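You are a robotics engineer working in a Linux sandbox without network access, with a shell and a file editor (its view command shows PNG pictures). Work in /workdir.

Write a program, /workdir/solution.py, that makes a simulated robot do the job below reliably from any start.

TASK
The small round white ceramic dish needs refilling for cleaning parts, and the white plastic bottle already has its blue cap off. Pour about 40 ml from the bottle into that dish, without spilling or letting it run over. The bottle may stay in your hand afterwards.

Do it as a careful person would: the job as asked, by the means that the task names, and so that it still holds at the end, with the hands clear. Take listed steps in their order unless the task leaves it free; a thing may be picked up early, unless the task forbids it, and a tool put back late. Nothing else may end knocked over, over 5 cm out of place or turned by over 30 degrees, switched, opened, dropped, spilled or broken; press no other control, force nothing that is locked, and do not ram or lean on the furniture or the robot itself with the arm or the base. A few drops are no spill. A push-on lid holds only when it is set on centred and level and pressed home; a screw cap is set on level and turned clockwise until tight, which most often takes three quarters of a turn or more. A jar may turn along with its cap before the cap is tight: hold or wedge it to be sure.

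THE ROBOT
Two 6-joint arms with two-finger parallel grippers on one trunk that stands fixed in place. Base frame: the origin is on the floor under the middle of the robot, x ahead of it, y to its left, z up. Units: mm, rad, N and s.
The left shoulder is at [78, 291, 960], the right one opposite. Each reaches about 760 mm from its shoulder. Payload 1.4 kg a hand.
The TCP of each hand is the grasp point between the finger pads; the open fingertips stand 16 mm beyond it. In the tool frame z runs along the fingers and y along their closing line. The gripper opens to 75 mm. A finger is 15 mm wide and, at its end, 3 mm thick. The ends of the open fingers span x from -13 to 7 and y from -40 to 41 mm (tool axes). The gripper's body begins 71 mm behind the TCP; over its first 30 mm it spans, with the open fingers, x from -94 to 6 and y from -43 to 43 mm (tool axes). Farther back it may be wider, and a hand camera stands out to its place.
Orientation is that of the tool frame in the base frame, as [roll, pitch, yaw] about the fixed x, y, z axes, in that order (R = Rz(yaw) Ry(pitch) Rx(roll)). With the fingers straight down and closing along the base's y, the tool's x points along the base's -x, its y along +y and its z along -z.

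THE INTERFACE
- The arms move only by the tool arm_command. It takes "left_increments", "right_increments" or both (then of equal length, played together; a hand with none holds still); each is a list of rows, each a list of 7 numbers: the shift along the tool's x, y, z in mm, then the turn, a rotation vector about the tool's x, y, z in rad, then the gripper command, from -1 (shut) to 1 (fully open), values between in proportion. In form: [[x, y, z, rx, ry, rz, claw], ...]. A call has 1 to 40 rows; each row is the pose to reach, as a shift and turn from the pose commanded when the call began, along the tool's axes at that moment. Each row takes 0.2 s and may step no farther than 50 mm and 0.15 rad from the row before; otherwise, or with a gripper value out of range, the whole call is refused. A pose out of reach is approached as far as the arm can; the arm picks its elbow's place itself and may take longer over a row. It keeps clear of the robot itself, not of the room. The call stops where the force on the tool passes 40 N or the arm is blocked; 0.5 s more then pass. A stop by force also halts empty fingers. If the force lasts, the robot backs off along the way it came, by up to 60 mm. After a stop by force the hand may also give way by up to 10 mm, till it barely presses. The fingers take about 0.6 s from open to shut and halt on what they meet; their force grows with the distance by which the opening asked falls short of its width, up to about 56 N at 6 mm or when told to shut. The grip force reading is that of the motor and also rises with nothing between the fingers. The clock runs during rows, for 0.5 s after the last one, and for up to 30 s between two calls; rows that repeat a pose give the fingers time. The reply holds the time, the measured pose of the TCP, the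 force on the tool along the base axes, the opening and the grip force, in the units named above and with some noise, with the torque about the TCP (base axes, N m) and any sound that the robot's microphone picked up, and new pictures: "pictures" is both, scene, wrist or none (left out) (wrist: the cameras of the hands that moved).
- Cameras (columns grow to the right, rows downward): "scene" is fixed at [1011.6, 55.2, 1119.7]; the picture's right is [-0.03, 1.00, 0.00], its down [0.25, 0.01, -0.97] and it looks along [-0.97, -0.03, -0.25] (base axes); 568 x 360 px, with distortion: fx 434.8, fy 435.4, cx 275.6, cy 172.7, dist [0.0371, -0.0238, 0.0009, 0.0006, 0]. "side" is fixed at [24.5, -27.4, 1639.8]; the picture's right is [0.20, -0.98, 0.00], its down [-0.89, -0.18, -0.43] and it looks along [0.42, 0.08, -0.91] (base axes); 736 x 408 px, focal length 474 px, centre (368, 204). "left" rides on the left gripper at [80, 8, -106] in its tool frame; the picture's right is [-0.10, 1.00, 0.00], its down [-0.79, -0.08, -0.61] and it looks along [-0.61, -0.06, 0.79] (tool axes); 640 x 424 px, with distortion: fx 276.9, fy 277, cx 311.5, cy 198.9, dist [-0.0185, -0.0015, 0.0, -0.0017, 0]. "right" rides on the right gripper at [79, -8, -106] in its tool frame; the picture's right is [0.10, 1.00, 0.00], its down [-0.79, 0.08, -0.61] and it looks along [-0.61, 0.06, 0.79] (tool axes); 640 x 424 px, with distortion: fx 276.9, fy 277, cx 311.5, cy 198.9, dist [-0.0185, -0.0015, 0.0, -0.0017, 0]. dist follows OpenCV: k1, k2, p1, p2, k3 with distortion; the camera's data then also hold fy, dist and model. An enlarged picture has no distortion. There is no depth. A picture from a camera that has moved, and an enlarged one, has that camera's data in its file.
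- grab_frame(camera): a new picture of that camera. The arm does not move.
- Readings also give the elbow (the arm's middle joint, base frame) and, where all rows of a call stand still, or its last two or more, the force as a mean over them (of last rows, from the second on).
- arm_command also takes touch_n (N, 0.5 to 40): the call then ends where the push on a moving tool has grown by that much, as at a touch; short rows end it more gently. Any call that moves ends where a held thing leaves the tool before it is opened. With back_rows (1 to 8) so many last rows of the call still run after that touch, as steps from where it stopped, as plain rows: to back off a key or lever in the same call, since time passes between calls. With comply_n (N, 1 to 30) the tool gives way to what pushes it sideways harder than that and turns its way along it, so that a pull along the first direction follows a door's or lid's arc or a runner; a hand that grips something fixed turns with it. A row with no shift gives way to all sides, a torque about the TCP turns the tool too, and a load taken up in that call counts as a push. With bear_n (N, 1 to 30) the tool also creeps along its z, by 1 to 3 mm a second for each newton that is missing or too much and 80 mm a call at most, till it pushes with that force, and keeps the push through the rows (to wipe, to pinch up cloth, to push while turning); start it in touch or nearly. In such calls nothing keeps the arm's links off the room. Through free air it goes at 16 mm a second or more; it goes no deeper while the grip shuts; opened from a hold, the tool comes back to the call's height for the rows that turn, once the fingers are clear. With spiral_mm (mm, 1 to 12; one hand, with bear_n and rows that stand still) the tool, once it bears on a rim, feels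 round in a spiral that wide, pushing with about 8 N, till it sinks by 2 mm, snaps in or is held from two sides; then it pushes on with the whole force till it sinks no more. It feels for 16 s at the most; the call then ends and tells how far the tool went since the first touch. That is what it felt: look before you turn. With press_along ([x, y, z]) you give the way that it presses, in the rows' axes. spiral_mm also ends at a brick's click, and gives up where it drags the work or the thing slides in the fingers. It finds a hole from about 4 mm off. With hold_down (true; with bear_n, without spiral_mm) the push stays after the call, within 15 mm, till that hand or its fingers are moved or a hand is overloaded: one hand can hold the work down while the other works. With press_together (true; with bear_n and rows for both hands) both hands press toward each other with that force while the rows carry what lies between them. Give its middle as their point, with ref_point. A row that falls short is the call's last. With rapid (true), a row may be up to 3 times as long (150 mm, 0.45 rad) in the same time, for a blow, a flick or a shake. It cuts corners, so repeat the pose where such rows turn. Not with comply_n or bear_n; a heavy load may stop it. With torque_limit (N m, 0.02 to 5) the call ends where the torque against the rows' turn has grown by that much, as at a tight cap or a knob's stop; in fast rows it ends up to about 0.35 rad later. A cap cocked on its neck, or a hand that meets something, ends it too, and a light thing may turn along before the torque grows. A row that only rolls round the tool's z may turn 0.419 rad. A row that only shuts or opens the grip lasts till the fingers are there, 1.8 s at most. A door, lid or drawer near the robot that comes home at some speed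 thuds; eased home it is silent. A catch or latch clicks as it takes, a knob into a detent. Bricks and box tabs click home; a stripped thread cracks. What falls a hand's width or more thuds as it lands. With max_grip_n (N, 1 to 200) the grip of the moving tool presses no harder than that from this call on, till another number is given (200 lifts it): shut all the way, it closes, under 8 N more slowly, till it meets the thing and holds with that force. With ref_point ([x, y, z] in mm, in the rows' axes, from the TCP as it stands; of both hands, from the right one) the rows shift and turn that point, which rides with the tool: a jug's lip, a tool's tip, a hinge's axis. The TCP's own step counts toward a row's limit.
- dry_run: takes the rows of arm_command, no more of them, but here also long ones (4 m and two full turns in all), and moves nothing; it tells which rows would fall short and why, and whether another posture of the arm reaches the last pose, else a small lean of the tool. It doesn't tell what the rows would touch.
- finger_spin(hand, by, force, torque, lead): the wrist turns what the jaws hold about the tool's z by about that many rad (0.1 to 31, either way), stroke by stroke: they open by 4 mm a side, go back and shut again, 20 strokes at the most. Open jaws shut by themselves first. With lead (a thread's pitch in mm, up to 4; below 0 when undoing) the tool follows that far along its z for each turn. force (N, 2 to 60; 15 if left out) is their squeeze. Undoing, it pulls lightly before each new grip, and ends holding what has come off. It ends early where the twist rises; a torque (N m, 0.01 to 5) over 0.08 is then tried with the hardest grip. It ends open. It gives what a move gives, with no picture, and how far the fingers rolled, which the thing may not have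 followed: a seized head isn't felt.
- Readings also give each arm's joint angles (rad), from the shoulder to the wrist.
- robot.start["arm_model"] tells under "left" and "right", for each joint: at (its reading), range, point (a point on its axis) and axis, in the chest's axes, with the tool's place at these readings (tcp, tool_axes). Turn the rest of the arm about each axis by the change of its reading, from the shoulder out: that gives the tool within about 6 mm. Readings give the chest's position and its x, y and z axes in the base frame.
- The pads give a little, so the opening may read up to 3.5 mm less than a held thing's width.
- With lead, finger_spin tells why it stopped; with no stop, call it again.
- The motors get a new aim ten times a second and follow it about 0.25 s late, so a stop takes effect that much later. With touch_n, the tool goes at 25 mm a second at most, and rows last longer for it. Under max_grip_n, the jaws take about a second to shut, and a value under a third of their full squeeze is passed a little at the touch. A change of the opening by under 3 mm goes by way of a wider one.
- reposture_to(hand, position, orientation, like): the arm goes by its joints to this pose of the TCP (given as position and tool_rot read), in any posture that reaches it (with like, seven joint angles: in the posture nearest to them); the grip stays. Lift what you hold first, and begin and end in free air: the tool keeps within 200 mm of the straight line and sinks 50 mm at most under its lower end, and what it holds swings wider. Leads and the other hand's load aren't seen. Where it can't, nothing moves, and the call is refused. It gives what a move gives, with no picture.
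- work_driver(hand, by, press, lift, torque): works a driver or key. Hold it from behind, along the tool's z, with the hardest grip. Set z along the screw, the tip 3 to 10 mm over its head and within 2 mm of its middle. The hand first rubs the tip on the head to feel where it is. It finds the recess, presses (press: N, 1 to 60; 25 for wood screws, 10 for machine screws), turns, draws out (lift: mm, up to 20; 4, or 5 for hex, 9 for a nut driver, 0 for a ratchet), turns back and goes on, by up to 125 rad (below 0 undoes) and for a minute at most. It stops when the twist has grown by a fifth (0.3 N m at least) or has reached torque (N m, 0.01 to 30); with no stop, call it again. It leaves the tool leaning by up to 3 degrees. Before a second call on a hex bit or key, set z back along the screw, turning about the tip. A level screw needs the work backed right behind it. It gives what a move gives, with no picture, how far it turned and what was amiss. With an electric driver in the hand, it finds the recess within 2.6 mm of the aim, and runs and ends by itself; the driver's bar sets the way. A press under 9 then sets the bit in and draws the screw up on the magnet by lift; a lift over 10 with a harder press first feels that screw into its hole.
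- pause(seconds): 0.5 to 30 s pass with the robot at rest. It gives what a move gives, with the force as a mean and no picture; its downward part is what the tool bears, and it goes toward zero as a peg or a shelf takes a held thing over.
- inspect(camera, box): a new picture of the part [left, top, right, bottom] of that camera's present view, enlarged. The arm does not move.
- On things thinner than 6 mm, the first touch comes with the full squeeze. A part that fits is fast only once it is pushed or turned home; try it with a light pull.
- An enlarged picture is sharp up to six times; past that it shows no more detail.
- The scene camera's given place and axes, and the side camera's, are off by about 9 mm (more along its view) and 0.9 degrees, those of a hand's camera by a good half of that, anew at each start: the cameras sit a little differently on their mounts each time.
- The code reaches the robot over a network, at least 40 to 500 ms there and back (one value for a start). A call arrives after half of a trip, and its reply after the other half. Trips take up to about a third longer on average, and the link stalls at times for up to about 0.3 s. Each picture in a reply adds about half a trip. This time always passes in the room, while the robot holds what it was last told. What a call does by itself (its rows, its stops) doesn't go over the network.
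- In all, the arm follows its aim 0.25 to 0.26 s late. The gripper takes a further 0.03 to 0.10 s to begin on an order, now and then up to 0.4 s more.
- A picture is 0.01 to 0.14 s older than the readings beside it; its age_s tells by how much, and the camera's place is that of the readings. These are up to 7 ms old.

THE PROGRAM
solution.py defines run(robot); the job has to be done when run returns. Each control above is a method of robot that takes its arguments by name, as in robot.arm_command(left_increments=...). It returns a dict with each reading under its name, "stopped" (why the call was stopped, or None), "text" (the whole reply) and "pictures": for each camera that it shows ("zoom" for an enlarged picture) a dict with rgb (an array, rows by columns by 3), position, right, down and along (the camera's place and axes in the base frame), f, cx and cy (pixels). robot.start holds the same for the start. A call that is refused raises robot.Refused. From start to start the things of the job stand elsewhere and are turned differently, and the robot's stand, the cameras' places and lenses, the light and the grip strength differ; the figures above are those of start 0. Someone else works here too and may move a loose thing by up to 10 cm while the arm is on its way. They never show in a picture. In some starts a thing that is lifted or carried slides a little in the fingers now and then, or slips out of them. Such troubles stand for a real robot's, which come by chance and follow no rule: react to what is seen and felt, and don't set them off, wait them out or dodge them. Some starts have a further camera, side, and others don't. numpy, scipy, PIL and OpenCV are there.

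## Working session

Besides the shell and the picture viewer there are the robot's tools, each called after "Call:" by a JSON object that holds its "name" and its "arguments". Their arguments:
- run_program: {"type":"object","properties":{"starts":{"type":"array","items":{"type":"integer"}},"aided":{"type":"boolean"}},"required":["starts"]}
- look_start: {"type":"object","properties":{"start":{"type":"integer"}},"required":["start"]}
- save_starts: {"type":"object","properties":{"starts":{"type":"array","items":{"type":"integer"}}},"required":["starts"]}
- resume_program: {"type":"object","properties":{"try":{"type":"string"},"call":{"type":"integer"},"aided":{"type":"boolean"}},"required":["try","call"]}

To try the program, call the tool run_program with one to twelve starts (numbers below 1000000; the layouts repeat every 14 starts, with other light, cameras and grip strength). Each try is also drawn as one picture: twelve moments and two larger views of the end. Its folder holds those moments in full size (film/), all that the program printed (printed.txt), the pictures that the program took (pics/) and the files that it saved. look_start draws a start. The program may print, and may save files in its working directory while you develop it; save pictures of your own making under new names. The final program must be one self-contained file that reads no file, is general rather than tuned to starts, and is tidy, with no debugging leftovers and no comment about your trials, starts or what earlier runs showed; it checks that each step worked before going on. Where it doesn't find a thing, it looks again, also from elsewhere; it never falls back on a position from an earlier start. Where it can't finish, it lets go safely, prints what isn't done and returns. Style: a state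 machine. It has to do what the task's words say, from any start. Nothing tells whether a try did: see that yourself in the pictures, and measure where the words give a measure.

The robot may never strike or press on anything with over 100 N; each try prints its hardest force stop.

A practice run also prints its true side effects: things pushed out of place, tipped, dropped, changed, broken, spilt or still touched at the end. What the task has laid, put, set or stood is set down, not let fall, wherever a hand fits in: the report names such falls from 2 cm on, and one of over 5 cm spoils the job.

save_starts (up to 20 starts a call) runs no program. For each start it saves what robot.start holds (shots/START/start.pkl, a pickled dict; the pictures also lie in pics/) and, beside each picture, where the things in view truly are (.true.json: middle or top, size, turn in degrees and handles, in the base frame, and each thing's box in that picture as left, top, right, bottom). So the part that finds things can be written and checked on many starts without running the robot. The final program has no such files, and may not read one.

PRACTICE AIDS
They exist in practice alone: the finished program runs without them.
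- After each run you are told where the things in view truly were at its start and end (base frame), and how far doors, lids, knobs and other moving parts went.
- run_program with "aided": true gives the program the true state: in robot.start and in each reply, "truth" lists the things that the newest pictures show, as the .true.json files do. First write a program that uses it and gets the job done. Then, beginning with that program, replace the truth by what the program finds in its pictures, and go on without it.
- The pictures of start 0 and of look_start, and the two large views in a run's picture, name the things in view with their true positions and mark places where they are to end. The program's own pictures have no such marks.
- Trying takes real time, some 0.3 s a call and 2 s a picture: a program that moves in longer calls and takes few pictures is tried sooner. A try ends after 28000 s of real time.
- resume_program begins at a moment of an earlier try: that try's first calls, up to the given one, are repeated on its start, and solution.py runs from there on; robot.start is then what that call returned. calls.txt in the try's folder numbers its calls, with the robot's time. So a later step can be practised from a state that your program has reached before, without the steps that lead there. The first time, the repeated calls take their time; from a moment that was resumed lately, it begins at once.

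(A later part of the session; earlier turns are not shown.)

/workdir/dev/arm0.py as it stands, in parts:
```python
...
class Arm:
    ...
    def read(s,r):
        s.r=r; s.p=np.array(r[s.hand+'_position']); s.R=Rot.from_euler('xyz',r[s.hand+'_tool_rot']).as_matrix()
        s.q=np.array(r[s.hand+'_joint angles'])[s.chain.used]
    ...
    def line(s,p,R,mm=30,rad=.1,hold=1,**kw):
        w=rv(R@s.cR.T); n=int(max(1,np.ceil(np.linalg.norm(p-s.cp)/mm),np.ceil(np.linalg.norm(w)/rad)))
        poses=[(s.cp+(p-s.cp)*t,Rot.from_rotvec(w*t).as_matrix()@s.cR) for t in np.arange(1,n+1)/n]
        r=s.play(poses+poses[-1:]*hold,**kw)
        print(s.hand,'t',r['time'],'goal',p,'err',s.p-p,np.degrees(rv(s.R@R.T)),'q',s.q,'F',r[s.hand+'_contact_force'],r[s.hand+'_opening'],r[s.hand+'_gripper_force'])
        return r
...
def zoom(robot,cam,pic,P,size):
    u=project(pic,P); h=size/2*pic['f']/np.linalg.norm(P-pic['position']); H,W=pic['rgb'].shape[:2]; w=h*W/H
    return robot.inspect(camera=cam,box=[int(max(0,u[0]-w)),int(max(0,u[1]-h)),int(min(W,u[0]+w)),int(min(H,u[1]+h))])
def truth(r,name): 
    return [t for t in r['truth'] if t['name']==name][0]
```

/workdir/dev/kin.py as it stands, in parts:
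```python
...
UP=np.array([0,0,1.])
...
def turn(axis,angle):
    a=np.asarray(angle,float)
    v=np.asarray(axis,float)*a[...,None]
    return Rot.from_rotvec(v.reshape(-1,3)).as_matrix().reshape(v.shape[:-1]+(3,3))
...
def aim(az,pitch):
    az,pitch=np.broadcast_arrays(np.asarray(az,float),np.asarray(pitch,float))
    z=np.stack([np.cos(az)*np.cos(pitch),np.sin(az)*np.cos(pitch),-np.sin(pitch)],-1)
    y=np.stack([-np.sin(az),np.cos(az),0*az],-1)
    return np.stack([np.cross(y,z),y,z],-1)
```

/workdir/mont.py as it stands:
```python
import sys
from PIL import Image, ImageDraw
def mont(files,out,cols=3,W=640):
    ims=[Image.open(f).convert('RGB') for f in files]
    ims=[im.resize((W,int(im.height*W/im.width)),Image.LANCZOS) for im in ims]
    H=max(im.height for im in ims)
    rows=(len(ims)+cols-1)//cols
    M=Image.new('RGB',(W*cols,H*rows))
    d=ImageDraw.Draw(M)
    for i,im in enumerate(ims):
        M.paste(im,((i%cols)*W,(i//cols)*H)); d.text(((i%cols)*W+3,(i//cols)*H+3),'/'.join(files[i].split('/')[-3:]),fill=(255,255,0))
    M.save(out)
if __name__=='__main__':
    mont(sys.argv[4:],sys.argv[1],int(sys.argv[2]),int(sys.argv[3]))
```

Call:
{"name": "run_program", "arguments": {"starts": [4], "aided": true}}

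```text
start 4: the program ran to its end; ended at 63 s after 45 calls; force stops 0; side effects: none; picture: runs/005_start4/film.png
truly, at the start (base frame, mm): alcohol bottle middle [475.0, 56.0, 841.0], turned 21.0 degrees; cleaning dish middle [461.0, -67.0, 794.0], turned 8.0 degrees; alcohol bottle cap middle [400.0, 120.0, 787.0], turned 90.0 degrees; orange right-turning propeller middle [611.0, -142.0, 783.0], turned -134.0 degrees
truly, at the end (base frame, mm): alcohol bottle middle [496.0, -1.0, 867.0], turned -22.0 degrees; cleaning dish middle [461.0, -67.0, 794.0], turned 8.0 degrees; orange left-turning propeller middle [626.0, 0.0, 783.0], turned -171.0 degrees; alcohol bottle cap middle [400.0, 120.0, 787.0], turned 90.0 degrees; capacitor middle [621.0, -251.0, 790.0], turned -170.0 degrees; orange right-turning propeller middle [611.0, -142.0, 783.0], turned -134.0 degrees; spare battery connector middle [663.0, -253.0, 784.0], turned 131.0 degrees; purple battery plug middle [689.0, -251.0, 784.0], turned 96.0 degrees; battery lead middle [676.0, -311.0, 790.0]; purple standoff middle [705.0, -254.0, 783.0], turned 90.0 degrees; battery lead middle [683.0, -311.0, 790.0]; green left-turning propeller middle [715.0, -92.0, 783.0], turned 152.0 degrees; purple flight battery middle [670.0, -395.0, 795.0], turned -92.0 degrees; green right-turning propeller middle [797.0, -187.0, 783.0], turned 115.0 degrees; white parts tray middle [776.0, 124.0, 797.0], turned 92.0 degrees; arm switch middle [824.0, -80.0, 854.0], turned to -16.0 degrees (shut -16.0, open 16.0)
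truly, parts that move: arm switch turns from -16 (shut) to 16 (open) degrees: -16 at the start, -16 to -16 on the way, -16 at the end; transmitter model wheel turns from 0 (shut) to 360 (open) degrees: -0 at the start, -0 to -0 on the way, -0 at the end; beeper switch turns from -16 (shut) to 16 (open) degrees: -16 at the start, -16 to -16 on the way, -16 at the end
], 'yaw': -29.0, 'tilt': 62, 'foot_top_z': [782.0, 883.0]} []
left t 37.7 goal [494.36 -11.72 841.09] err [-1.86  0.52 -0.59] [-0.72  0.96 -0.07] q [ 0.84  0.79  1.57  0.16  2.1  -1.04] F [-0.3, 1.1, 1.0] 42.7 27.0
70 {'name': 'alcohol bottle', 'centre': [493.0, -7.0, 832.0], 'size': [44.0, 44.0, 123.0], 'yaw': -30.0, 'tilt': 67, 'foot_top_z': [785.0, 878.0]} []
left t 41.2 goal [494.8  -11.03 845.28] err [-2.5   1.23 -3.28] [-0.4   1.09 -0.28] q [ 0.86  0.8   1.57  0.15  2.16 -1.07] F [-1.0, 1.6, -0.3] 42.7 27.1
74 {'name': 'alcohol bottle', 'centre': [493.0, -5.0, 833.0], 'size': [44.0, 44.0, 123.0], 'yaw': -31.0, 'tilt': 72, 'foot_top_z': [790.0, 875.0]} []
left t 44.6 goal [495.08 -10.58 849.52] err [-1.88  2.58 -3.22] [-0.25  1.14 -0.09] q [ 0.87  0.81  1.56  0.15  2.22 -1.11] F [-2.1, 3.2, 0.2] 42.7 27.1
78 {'name': 'alcohol bottle', 'centre': [494.0, -3.0, 836.0], 'size': [44.0, 44.0, 123.0], 'yaw': -32.0, 'tilt': 76, 'foot_top_z': [797.0, 876.0]} []
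left t 48.0 goal [495.21 -10.38 853.78] err [-1.81  0.48 -1.78] [-0.52  1.   -0.07] q [ 0.89  0.83  1.54  0.15  2.28 -1.14] F [-1.1, 2.7, 0.7] 42.7 26.9
82 {'name': 'alcohol bottle', 'centre': [495.0, -5.0, 842.0], 'size': [44.0, 44.0, 123.0], 'yaw': -33.0, 'tilt': 80, 'foot_top_z': [806.0, 877.0]} []
left t 51.5 goal [495.18 -10.44 858.05] err [-2.18  1.84 -1.55] [-0.52  1.21 -0.07] q [ 0.9   0.84  1.54  0.14  2.34 -1.18] F [-0.8, 2.5, 1.7] 42.7 26.8
86 {'name': 'alcohol bottle', 'centre': [495.0, -4.0, 846.0], 'size': [44.0, 44.0, 123.0], 'yaw': -33.0, 'tilt': 84, 'foot_top_z': [814.0, 877.0]} []
left t 54.9 goal [494.98 -10.74 862.3 ] err [-0.78  1.24 -0.8 ] [-0.46  1.16 -0.28] q [ 0.91  0.85  1.53  0.12  2.4  -1.23] F [-1.0, 1.9, 1.1] 42.7 26.6
90 {'name': 'alcohol bottle', 'centre': [497.0, -5.0, 851.0], 'size': [44.0, 44.0, 123.0], 'yaw': -34.0, 'tilt': 88, 'foot_top_z': [823.0, 878.0]} []
left t 57.3 goal [494.36 -11.72 841.09] err [-3.36  1.62 -9.59] [ 1.12  0.92 -0.39] q [ 0.85  0.81  1.57  0.15  2.11 -1.05] F [5.0, -7.5, -4.3] 42.7 26.4
left t 58.9 goal [495.24 -10.33 854.06] err [ -3.64   0.73 -10.76] [ 1.35  1.12 -0.55] q [ 0.75  0.7   1.6   0.21  1.79 -0.92] F [-0.7, 1.1, -3.1] 42.7 26.2
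left t 61.0 goal [498.69  -4.91 864.79] err [ -3.59   2.21 -10.69] [1.33 1.17 0.03] q [ 0.57  0.63  1.64  0.18  1.27 -0.72] F [7.4, -5.6, -2.0] 42.7 26.3
left t 62.6 goal [498.52  -5.18 862.29] err [-0.42 -0.72  4.11] [ 0.5  -0.28  0.08] q [ 0.46  0.64  1.67  0.05  0.95 -0.54] F [-0.3, -0.3, 1.9] 42.7 26.1
```

```bash
cd /workdir; P=runs/005_start4/pics; Z=($(ls $P/*zoom.png)); echo ${#Z[@]}; python3 mont.py /tmp/a.png 3 640 ${Z[0]} ${Z[1]} ${Z[5]} ${Z[7]} ${Z[9]} ${Z[11]} ${Z[13]} ${Z[15]} ${Z[17]}
```

```text
19
```

View /tmp/a.png

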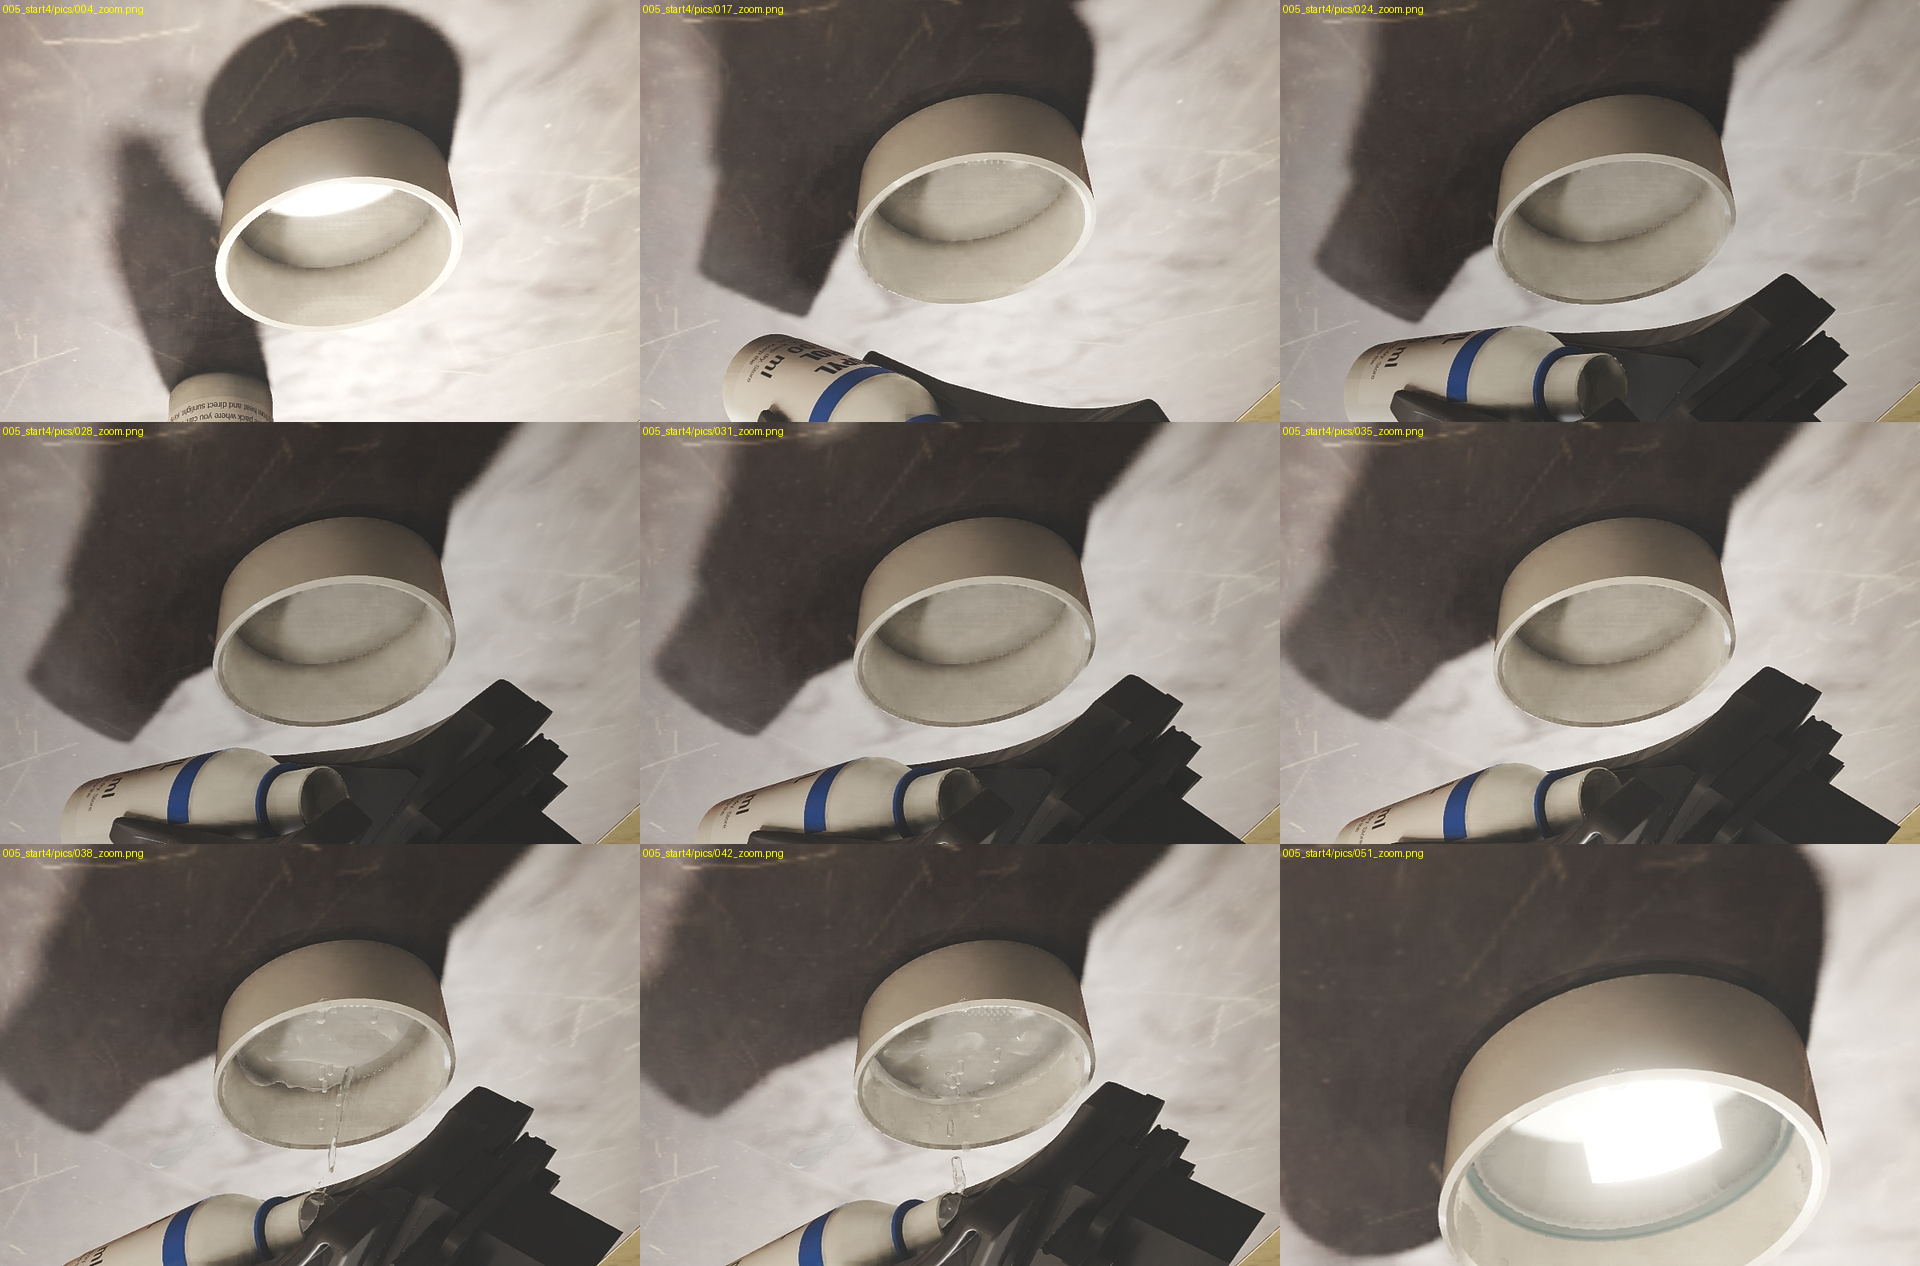

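```bash
cd /workdir; P=runs/005_start4/pics; python3 mont.py /tmp/a.png 2 960 $P/038_zoom.png $P/042_zoom.png $P/051_zoom.png $P/052_zoom.png; cat $P/051_zoom.json
```

```text
{"position": [536.8, -320.3, 1011.6], "right": [-0.9976, 0.0528, -0.0457], "down": [-0.0251, 0.3414, 0.9396], "along": [0.0652, 0.9385, -0.3392], "f": 1566.2, "cx": -192.7, "cy": 818.4, "age_s": 0.09}
```

View /tmp/a.png

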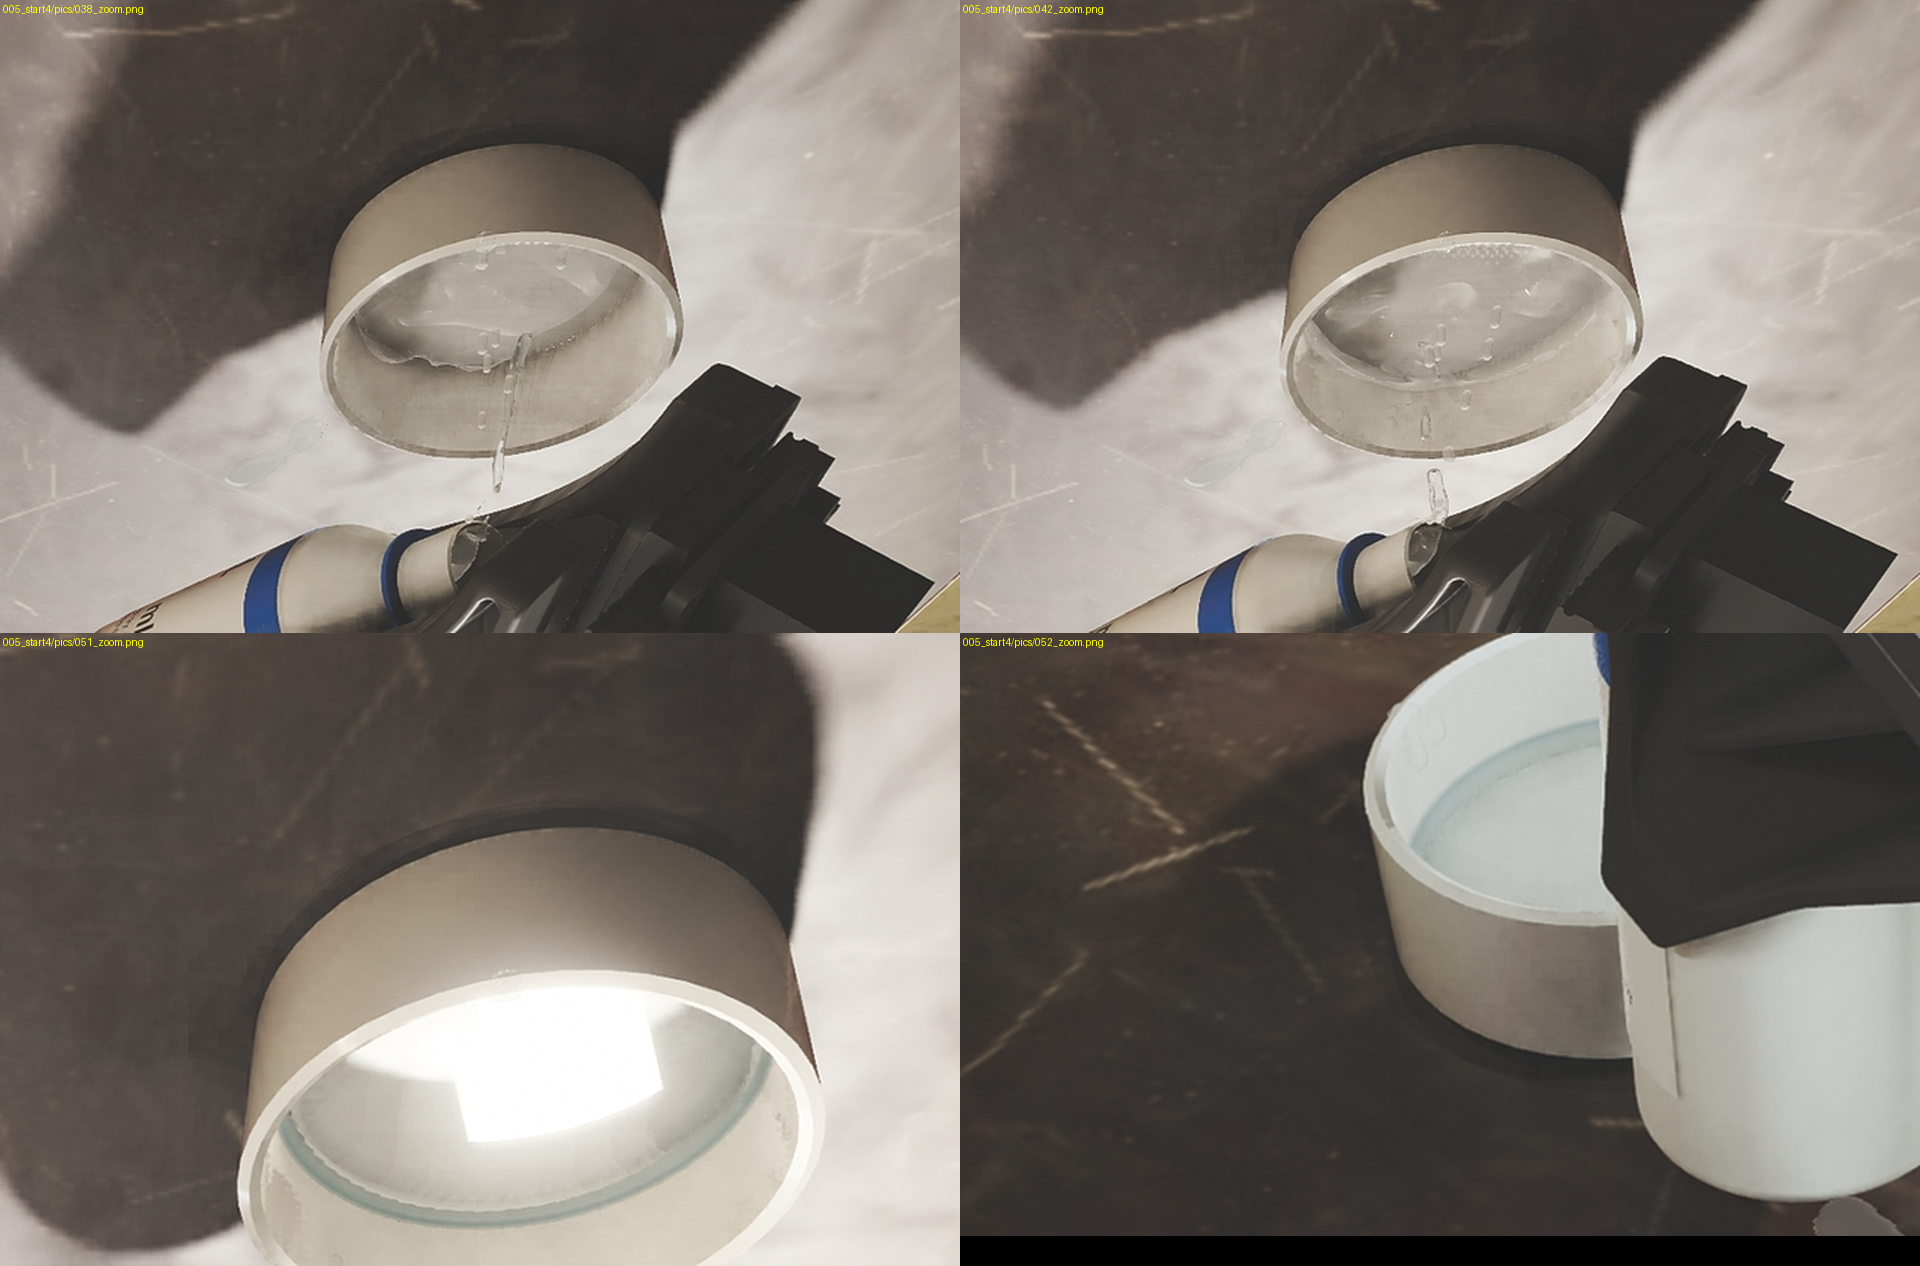

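```bash
cd /workdir; grep -n arm_command runs/005_start4/calls.txt | tr '\n' ';'; grep -a hold runs/005_start4/printed.txt; cat > dev/t2.py <<'E'
def run(robot):
    L=Arm(robot,'left'); L.grip=-1
    D=np.array([461,-67,794.])
    opic=robot.grab_frame(camera='right')['pictures']['right']
    psi=np.arctan2(*(D-np.array([60,300,0]))[1::-1])-np.radians(80)
    h=aim(psi,0)[:,2]; ax=np.cross(UP,h)
    lip=L.p+L.R@[-62*np.cos(.61),0,-62*np.sin(.61)]-11*UP; p0,R0=L.p,L.R
    def pose(d,dz):
        T=turn(ax,np.radians(d)); return lip+T@(p0-lip)+UP*dz,T@R0
    for d,n in [(4,1),(6,3),(8,4),(10,4),(12,4)]:
        L.line(*pose(d,-8),rad=.01,hold=0)
        for i in range(n):
            r=zoom(robot,'right',opic,D+25*UP,150)
            print(d,r.get('time'),truth(r,'alcohol bottle')['tilt'],truth(r,'alcohol bottle')['foot_top_z'])
            r=robot.pause(seconds=[.5,1.5,4,.5][i])
E
cat dev/kin.py dev/arm0.py dev/t2.py > solution.py
```

```text
1:1 2.3 s arm_command;2:2 5.2 s arm_command;4:4 8.5 s arm_command;5:5 10.0 s arm_command;6:6 11.2 s arm_command;7:7 13.0 s arm_command;8:8 16.4 s arm_command;9:9 18.4 s arm_command;10:10 20.9 s arm_command;11:11 23.0 s arm_command;12:12 25.0 s arm_command;13:13 26.4 s arm_command;14:14 29.7 s arm_command;17:17 34.1 s arm_command;20:20 37.7 s arm_command;23:23 41.2 s arm_command;26:26 44.6 s arm_command;29:29 48.0 s arm_command;32:32 51.5 s arm_command;35:35 54.9 s arm_command;40:40 57.3 s arm_command;41:41 58.9 s arm_command;42:42 61.0 s arm_command;43:43 62.6 s arm_command;hold [ 1.75  3.82 -0.25]
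```

Call:
{"name": "resume_program", "arguments": {"try": "runs/005_start4", "call": 26, "aided": true}}

```text
start 4: the program ran to its end; ended at 92 s after 38 calls; force stops 0; side effects: cleaning dish is still touched; picture: runs/006_start4/film.png
truly, at the start (base frame, mm): alcohol bottle middle [475.0, 56.0, 841.0], turned 21.0 degrees; cleaning dish middle [461.0, -67.0, 794.0], turned 8.0 degrees; alcohol bottle cap middle [400.0, 120.0, 787.0], turned 90.0 degrees; orange right-turning propeller middle [611.0, -142.0, 783.0], turned -134.0 degrees
truly, at the end (base frame, mm): alcohol bottle middle [497.0, -6.0, 842.0], turned -34.0 degrees; cleaning dish middle [461.0, -67.0, 794.0], turned 8.0 degrees; orange left-turning propeller middle [626.0, 0.0, 783.0], turned -171.0 degrees; alcohol bottle cap middle [400.0, 120.0, 787.0], turned 90.0 degrees; orange right-turning propeller middle [611.0, -142.0, 783.0], turned -134.0 degrees; capacitor middle [621.0, -251.0, 790.0], turned -170.0 degrees; spare battery connector middle [663.0, -253.0, 784.0], turned 131.0 degrees; purple battery plug middle [689.0, -251.0, 784.0], turned 96.0 degrees; battery lead middle [676.0, -311.0, 790.0]; purple standoff middle [705.0, -254.0, 783.0], turned 90.0 degrees; battery lead middle [683.0, -311.0, 790.0]; green left-turning propeller middle [715.0, -92.0, 783.0], turned 152.0 degrees; purple flight battery middle [670.0, -395.0, 795.0], turned -92.0 degrees; white parts tray middle [776.0, 124.0, 797.0], turned 92.0 degrees; green right-turning propeller middle [797.0, -187.0, 783.0], turned 115.0 degrees; beeper switch middle [818.0, 36.0, 854.0], turned to -16.0 degrees (shut -16.0, open 16.0)
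truly, parts that move: transmitter model wheel turns from 0 (shut) to 360 (open) degrees: -0 at the start, -0 to -0 on the way, -0 at the end; arm switch turns from -16 (shut) to 16 (open) degrees: -16 at the start, -16 to -16 on the way, -16 at the end; beeper switch turns from -16 (shut) to 16 (open) degrees: -16 at the start, -16 to -16 on the way, -16 at the end
left t 46.6 goal [493.73  -7.95 843.82] err [-1.03 -0.45 -1.72] [0.36 0.45 0.09] q [ 0.88  0.85  1.55  0.14  2.28 -1.14] F [-2.1, 5.7, 0.8] 42.3 26.6
4 None 79 [797.0, 867.0]
left t 49.4 goal [493.69  -8.01 845.93] err [ 1.01 -2.39  1.27] [-0.13 -0.33 -0.13] q [ 0.89  0.85  1.55  0.11  2.31 -1.17] F [0.5, 0.2, 0.1] 42.3 26.7
6 None 82 [803.0, 870.0]
6 None 82 [803.0, 870.0]
6 None 82 [803.0, 870.0]
left t 59.4 goal [493.61  -8.14 848.03] err [ 0.09 -0.76 -1.23] [0.24 0.05 0.12] q [ 0.9   0.86  1.54  0.11  2.34 -1.18] F [-0.4, 0.9, -0.4] 42.3 25.7
8 None 84 [805.0, 867.0]
8 None 84 [805.0, 867.0]
8 None 84 [805.0, 867.0]
8 None 84 [805.0, 867.0]
left t 70.6 goal [493.49  -8.33 850.13] err [-0.29  0.23 -1.13] [0.49 0.29 0.25] q [ 0.9   0.87  1.54  0.12  2.37 -1.2 ] F [-2.1, 3.9, 0.8] 42.3 26.0
10 None 86 [809.0, 867.0]
10 None 86 [809.0, 867.0]
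10 None 86 [809.0, 867.0]
10 None 86 [809.0, 867.0]
left t 81.8 goal [493.33  -8.58 852.22] err [ 0.87 -0.22  0.88] [ 0.06 -0.09  0.22] q [ 0.91  0.88  1.53  0.1   2.4  -1.22] F [-4.0, 4.3, 1.4] 42.4 26.2
12 None 88 [815.0, 869.0]
12 None 88 [815.0, 869.0]
12 None 88 [816.0, 869.0]
12 None 88 [816.0, 869.0]
```

```bash
cd /workdir; P=runs/006_start4/pics; Z=($(ls $P/*zoom.png | tail -16)); python3 mont.py /tmp/a.png 4 490 ${Z[@]}
```

```text
(no output)
```

View /tmp/a.png

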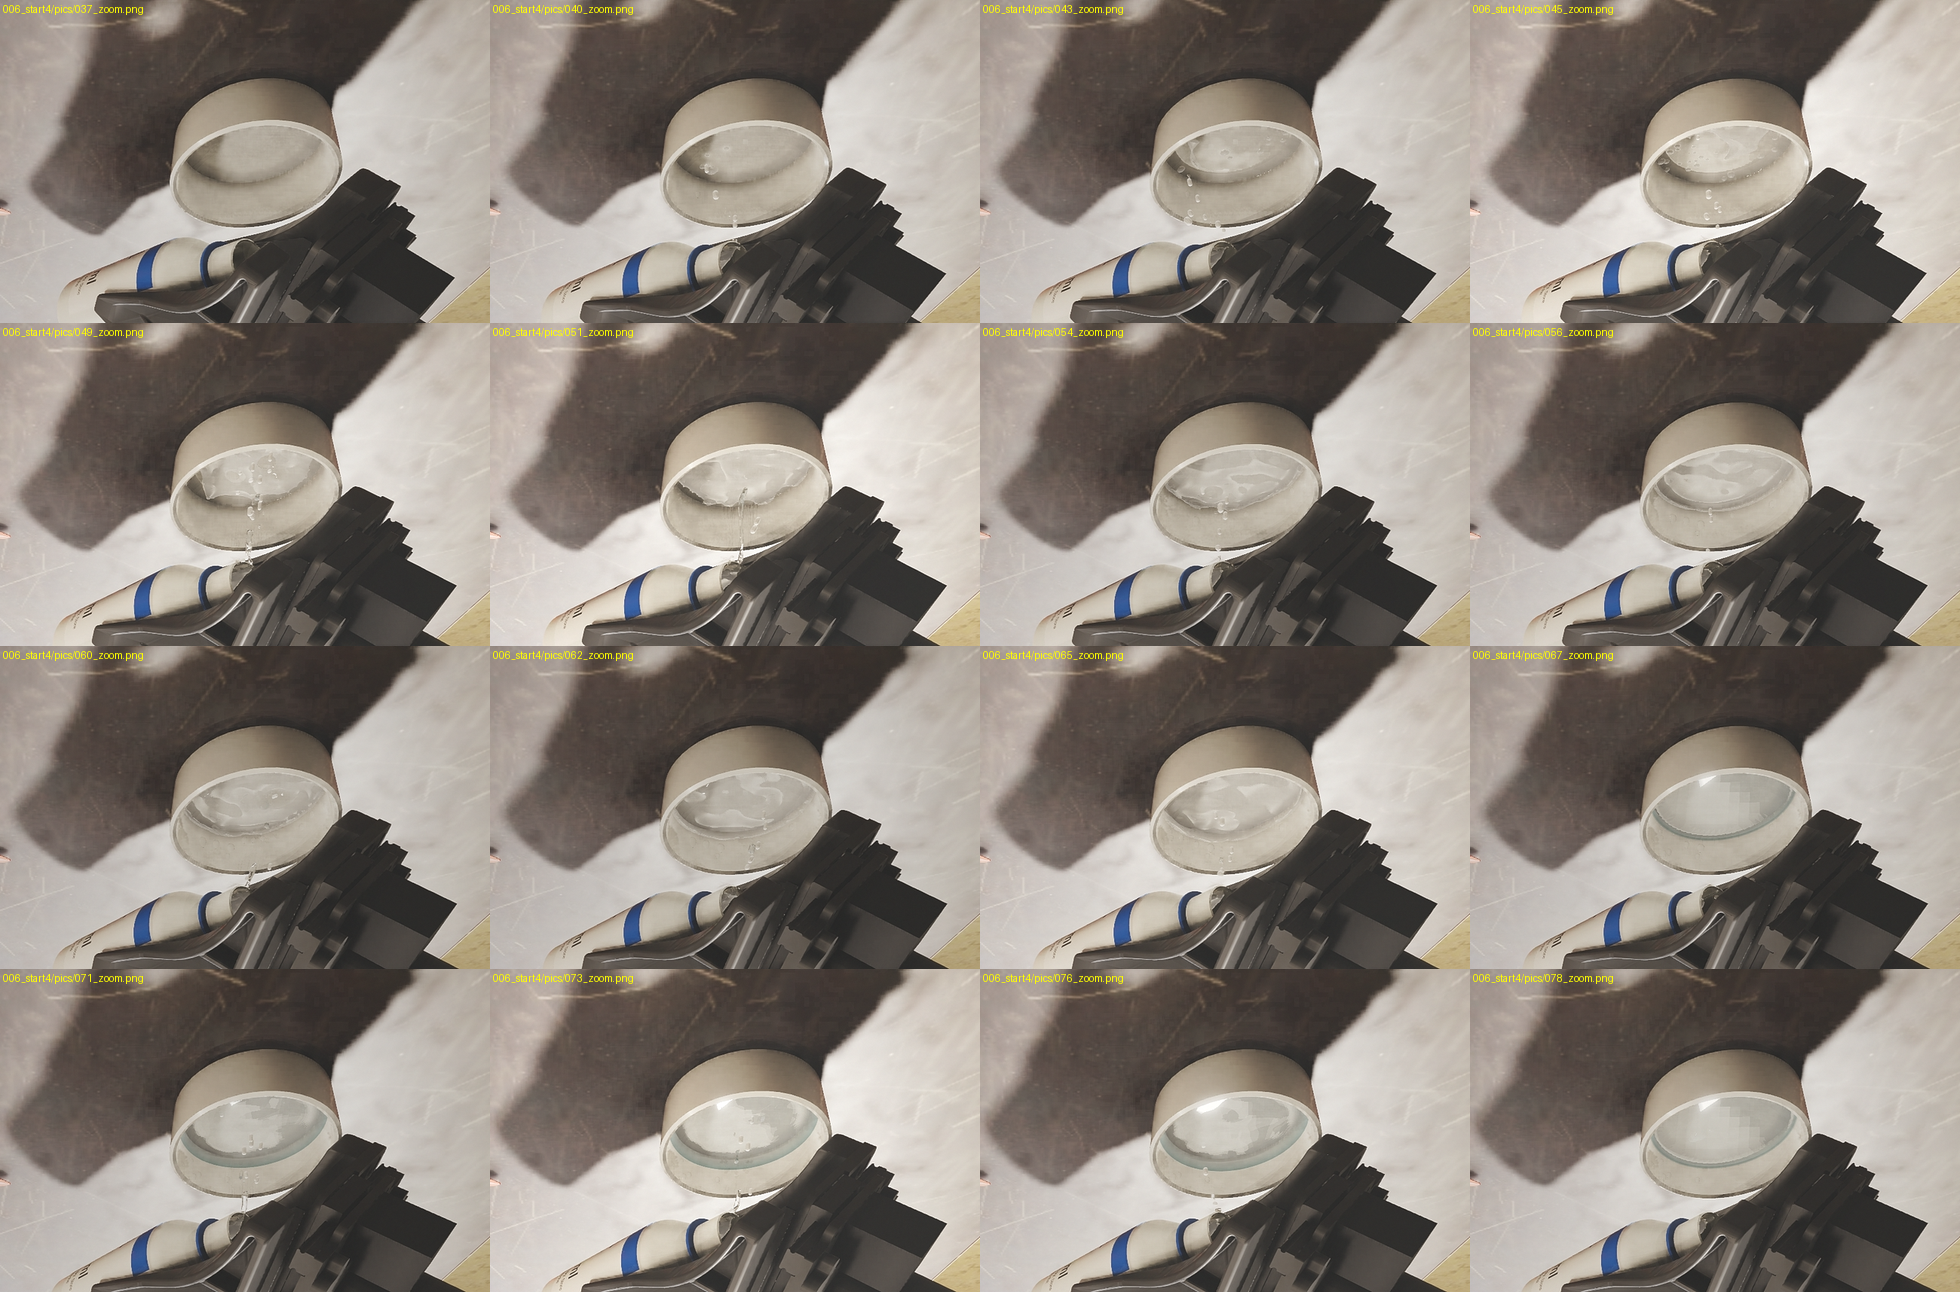

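```bash
cd /workdir; cat > dev/t3.py <<'E'
def run(robot):
    L=Arm(robot,'left'); L.grip=-1
    D=np.array([461,-67,794.])
    opic=robot.grab_frame(camera='right')['pictures']['right']
    spic=robot.grab_frame(camera='scene')['pictures']['scene']
    psi=np.arctan2(*(D-np.array([60,300,0]))[1::-1])-np.radians(80)
    h=aim(psi,0)[:,2]; ax=np.cross(UP,h)
    lip=L.p+L.R@[-62*np.cos(.61),0,-62*np.sin(.61)]-11*UP; p0,R0=L.p,L.R
    def pose(d,dz,dh=0):
        T=turn(ax,np.radians(d)); return lip+T@(p0-lip)+UP*dz+h*dh,T@R0
    for d in [9,10,11,12,13,14,15,16,18,21,25,30,38]:
        L.line(*pose(d,max(0,d-14)*.9,5),rad=.02,hold=0)
        robot.pause(seconds=12)
        r=zoom(robot,'right',opic,D+8*UP,100)
        print(d,truth(r,'alcohol bottle')['tilt'],truth(r,'alcohol bottle')['foot_top_z'])
    L.line(*pose(-10,30),rad=.08,hold=0)
    L.line(*pose(-50,150,-100),rad=.08,hold=0)
    robot.pause(seconds=5)
    r=zoom(robot,'right',opic,D+8*UP,100)
    r=zoom(robot,'scene',spic,D,90)
    spic=robot.grab_frame(camera='side')['pictures']['side']
    r=zoom(robot,'side',spic,D,110)
E
cat dev/kin.py dev/arm0.py dev/t3.py > solution.py
```

```text
(no output)
```

Call:
{"name": "resume_program", "arguments": {"try": "runs/005_start4", "call": 26, "aided": true}}

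```text
start 4: the program ran to its end; ended at 239 s after 48 calls; force stops 0; side effects: none; picture: runs/007_start4/film.png
truly, at the start (base frame, mm): alcohol bottle middle [475.0, 56.0, 841.0], turned 21.0 degrees; cleaning dish middle [461.0, -67.0, 794.0], turned 8.0 degrees; alcohol bottle cap middle [400.0, 120.0, 787.0], turned 90.0 degrees; orange right-turning propeller middle [611.0, -142.0, 783.0], turned -134.0 degrees
truly, at the end (base frame, mm): alcohol bottle middle [530.0, 55.0, 945.0], turned -26.0 degrees; cleaning dish middle [461.0, -67.0, 794.0], turned 8.0 degrees; capacitor middle [621.0, -251.0, 790.0], turned -170.0 degrees; orange left-turning propeller middle [626.0, 0.0, 783.0], turned -171.0 degrees; orange right-turning propeller middle [611.0, -142.0, 783.0], turned -134.0 degrees; alcohol bottle cap middle [400.0, 120.0, 787.0], turned 90.0 degrees; spare battery connector middle [663.0, -253.0, 784.0], turned 131.0 degrees; purple battery plug middle [689.0, -251.0, 784.0], turned 96.0 degrees; battery lead middle [676.0, -311.0, 790.0]; purple standoff middle [705.0, -254.0, 783.0], turned 90.0 degrees; battery lead middle [683.0, -311.0, 790.0]; green left-turning propeller middle [715.0, -92.0, 783.0], turned 152.0 degrees; purple flight battery middle [670.0, -395.0, 795.0], turned -92.0 degrees; white parts tray middle [776.0, 124.0, 797.0], turned 92.0 degrees; beeper switch middle [818.0, 36.0, 854.0], turned to -16.0 degrees (shut -16.0, open 16.0); green right-turning propeller middle [797.0, -187.0, 783.0], turned 115.0 degrees
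truly, parts that move: arm switch turns from -16 (shut) to 16 (open) degrees: -16 at the start, -16 to -16 on the way, -16 at the end; beeper switch turns from -16 (shut) to 16 (open) degrees: -16 at the start, -16 to -16 on the way, -16 at the end
[ 0.91  0.85  1.53  0.14  2.36 -1.18] F [-3.2, 5.2, 0.5] 42.3 26.6
9 85 [816.0, 875.0]
left t 60.7 goal [490.81 -12.55 858.13] err [ 0.59 -2.55  0.37] [ 0.06 -0.05 -0.11] q [ 0.91  0.86  1.52  0.14  2.38 -1.19] F [0.1, 0.2, -1.1] 42.3 25.6
10 86 [818.0, 876.0]
left t 74.3 goal [490.73 -12.67 859.18] err [ 0.47 -0.93  0.32] [ 0.26 -0.09  0.12] q [ 0.92  0.86  1.51  0.14  2.4  -1.2 ] F [-1.4, 1.0, 0.4] 42.3 25.5
11 87 [820.0, 876.0]
left t 88.0 goal [490.65 -12.8  860.22] err [ 0.95 -1.7   0.28] [ 0.07  0.12 -0.21] q [ 0.92  0.87  1.51  0.13  2.4  -1.22] F [-0.9, 2.4, 0.7] 42.3 28.2
12 87 [822.0, 876.0]
left t 101.7 goal [490.55 -12.95 861.26] err [ 0.85 -0.75  0.14] [ 0.1  -0.    0.19] q [ 0.92  0.87  1.51  0.13  2.42 -1.22] F [-1.8, 2.9, 1.2] 42.3 28.6
13 89 [824.0, 876.0]
left t 115.3 goal [490.45 -13.11 862.3 ] err [ 1.95 -2.09  1.9 ] [-0.29 -0.3  -0.02] q [ 0.92  0.87  1.51  0.12  2.44 -1.24] F [0.7, -0.8, 1.3] 42.3 27.8
14 89 [827.0, 877.0]
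left t 128.9 goal [490.33 -13.29 864.23] err [ 1.07 -0.21  0.97] [ 0.15 -0.18  0.3 ] q [ 0.92  0.88  1.51  0.12  2.46 -1.24] F [-1.6, 4.5, -0.1] 42.2 27.3
15 91 [829.0, 879.0]
left t 142.6 goal [490.21 -13.49 866.16] err [ 1.59 -1.51  2.04] [ 0.18 -0.33  0.01] q [ 0.93  0.88  1.51  0.11  2.47 -1.26] F [0.7, -0.2, -1.0] 42.2 26.8
16 92 [830.0, 882.0]
left t 156.5 goal [489.93 -13.92 870.01] err [ 2.57 -2.78  4.29] [-0.1  -0.59  0.04] q [ 0.93  0.88  1.5   0.1   2.5  -1.29] F [-0.1, -0.1, 0.2] 42.2 27.4
18 94 [833.0, 890.0]
left t 170.5 goal [489.45 -14.69 875.74] err [ 2.15 -2.51  4.06] [-0.01 -0.53 -0.04] q [ 0.94  0.89  1.5   0.09  2.54 -1.33] F [0.1, 0.0, 1.9] 42.1 27.4
21 97 [836.0, 899.0]
left t 184.8 goal [488.67 -15.91 883.31] err [ 3.33 -3.09  6.29] [-0.48 -0.9  -0.01] q [ 0.95  0.89  1.5   0.04  2.6  -1.4 ] F [-0.1, -0.1, 1.6] 42.1 26.9
25 100 [841.0, 912.0]
left t 199.2 goal [487.49 -17.77 892.6 ] err [ 1.91 -1.13  2.4 ] [ 0.1  -0.37  0.31] q [ 0.96  0.91  1.5  -0.    2.67 -1.48] F [-3.8, 7.9, 2.9] 42.1 26.7
30 106 [842.0, 922.0]
left t 214.1 goal [485.15 -21.45 907.02] err [ 1.95 -3.75  5.48] [-0.15 -0.59 -0.08] q [ 0.97  0.93  1.52 -0.18  2.77 -1.69] F [-1.6, 0.4, 1.9] 42.1 27.2
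38 114 [852.0, 946.0]
left t 229.7 goal [492.92  -9.22 867.16] err [ 0.18 -3.98 -5.36] [ 1.55 -0.57 -0.09] q [ 0.84  0.75  1.54  0.23  2.09 -1.03] F [1.0, -1.3, -0.7] 42.1 26.8
left t 232.2 goal [534.55  56.21 952.42] err [-1.35 -2.71 -5.22] [ 1.24 -0.5   0.2 ] q [ 0.46  0.53  1.4   0.54  1.31 -0.9 ] F [-0.5, 0.5, -2.8] 42.1 26.9
```

```bash
cd /workdir; P=runs/007_start4/pics; Z=($(ls $P/*zoom.png | tail -16)); python3 mont.py /tmp/a.png 4 490 ${Z[@]}
```

```text
(no output)
```

View /tmp/a.png

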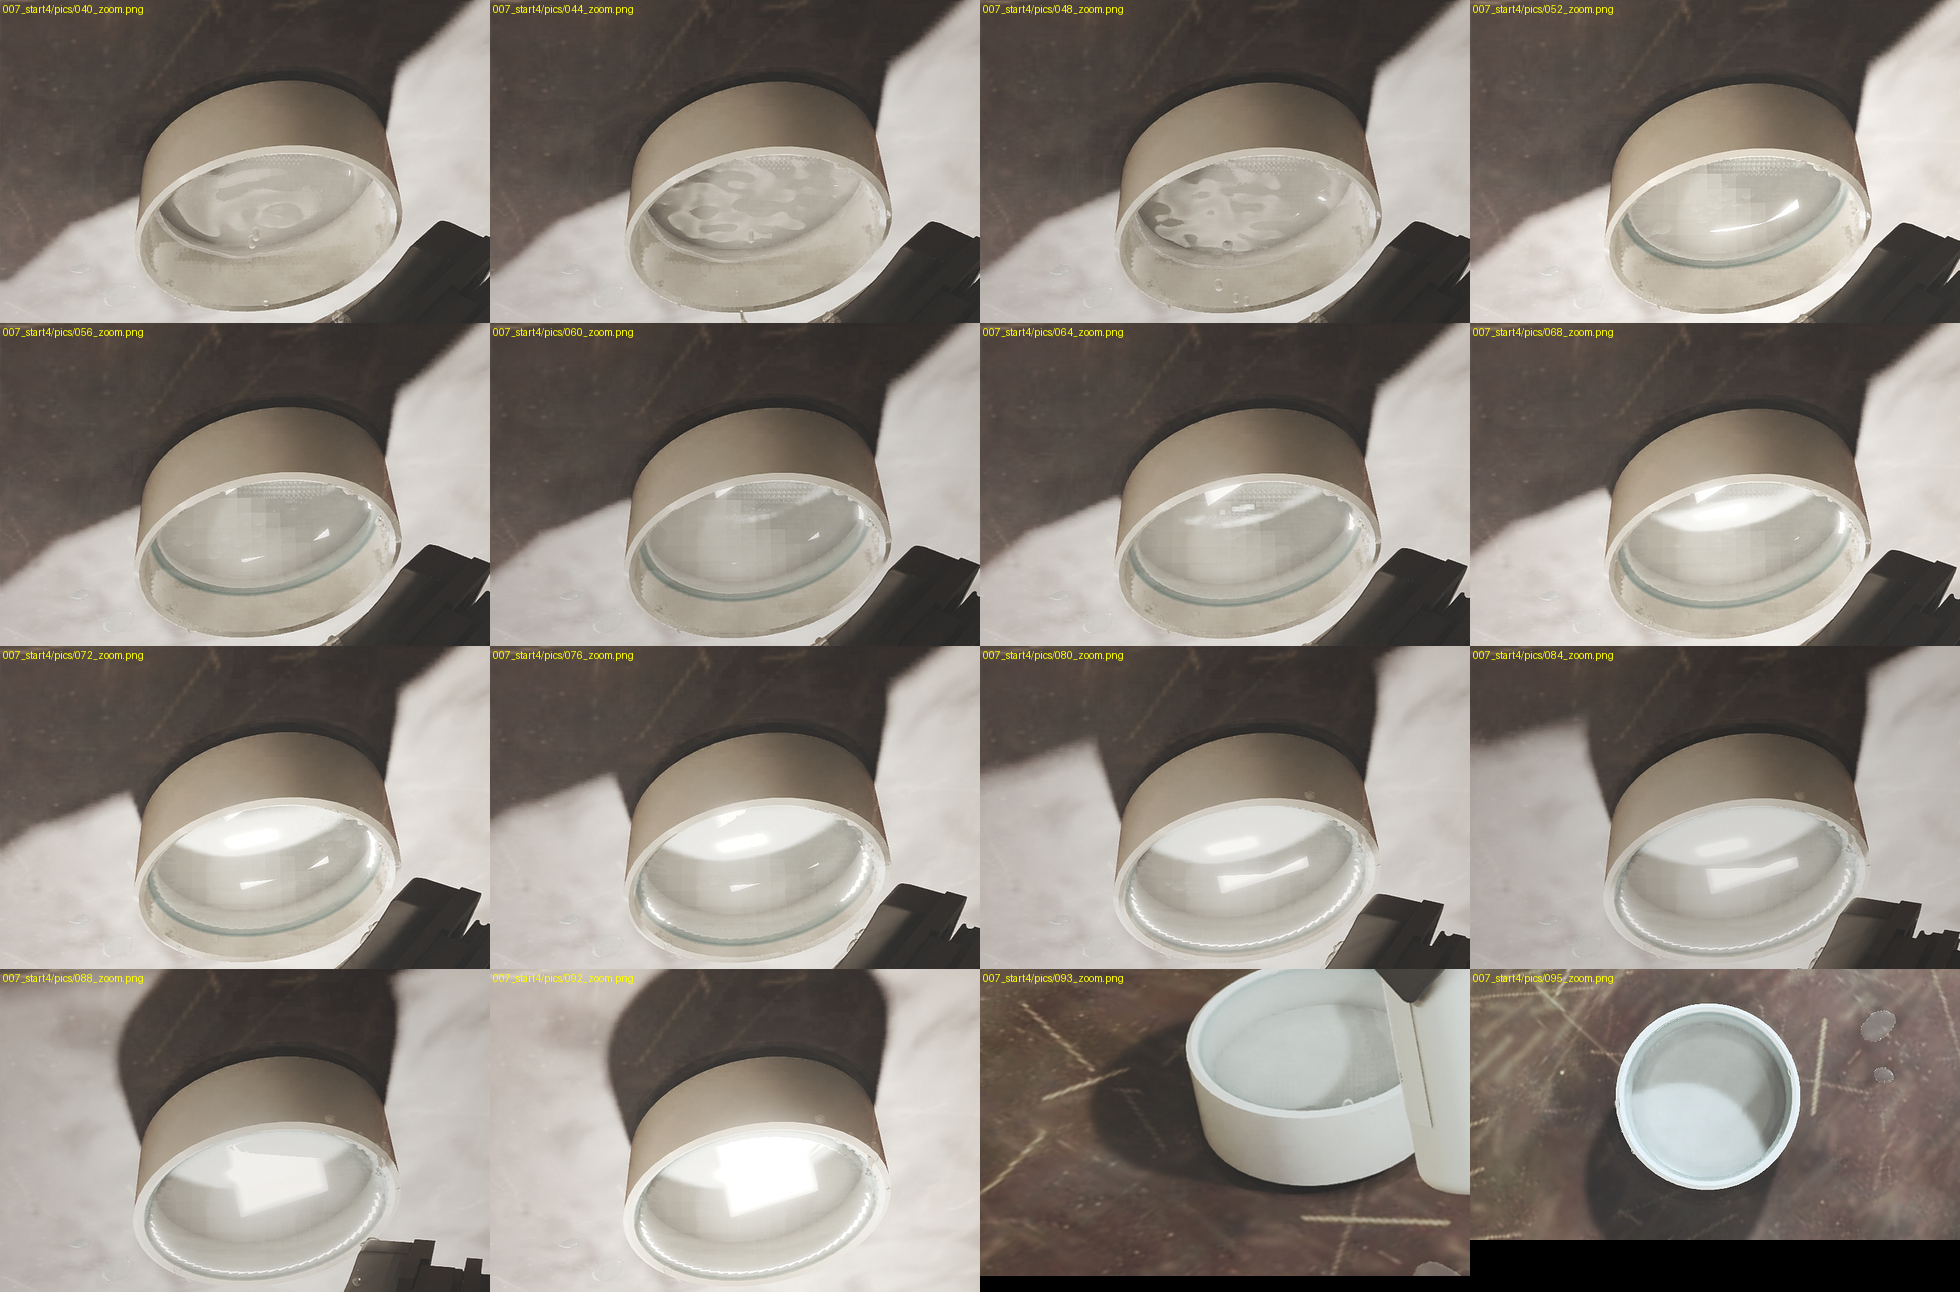

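```bash
cd /workdir; python3 - <<'E'
s=open('dev/t3.py').read()
s=s[:s.index("    for d in [9,10")]+"""    L.line(*pose(-8,25,0),rad=.05,hold=0)
    L.line(*pose(-8,25,-90),rad=.05,hold=0)
    L.line(*pose(38,40,-90),rad=.05,hold=0)
    robot.pause(seconds=15)
    L.line(*pose(-10,60,-90),rad=.08,hold=0)
"""
open('dev/t4.py','w').write(s)
E
cat dev/kin.py dev/arm0.py dev/t4.py > solution.py
```

```text
(no output)
```

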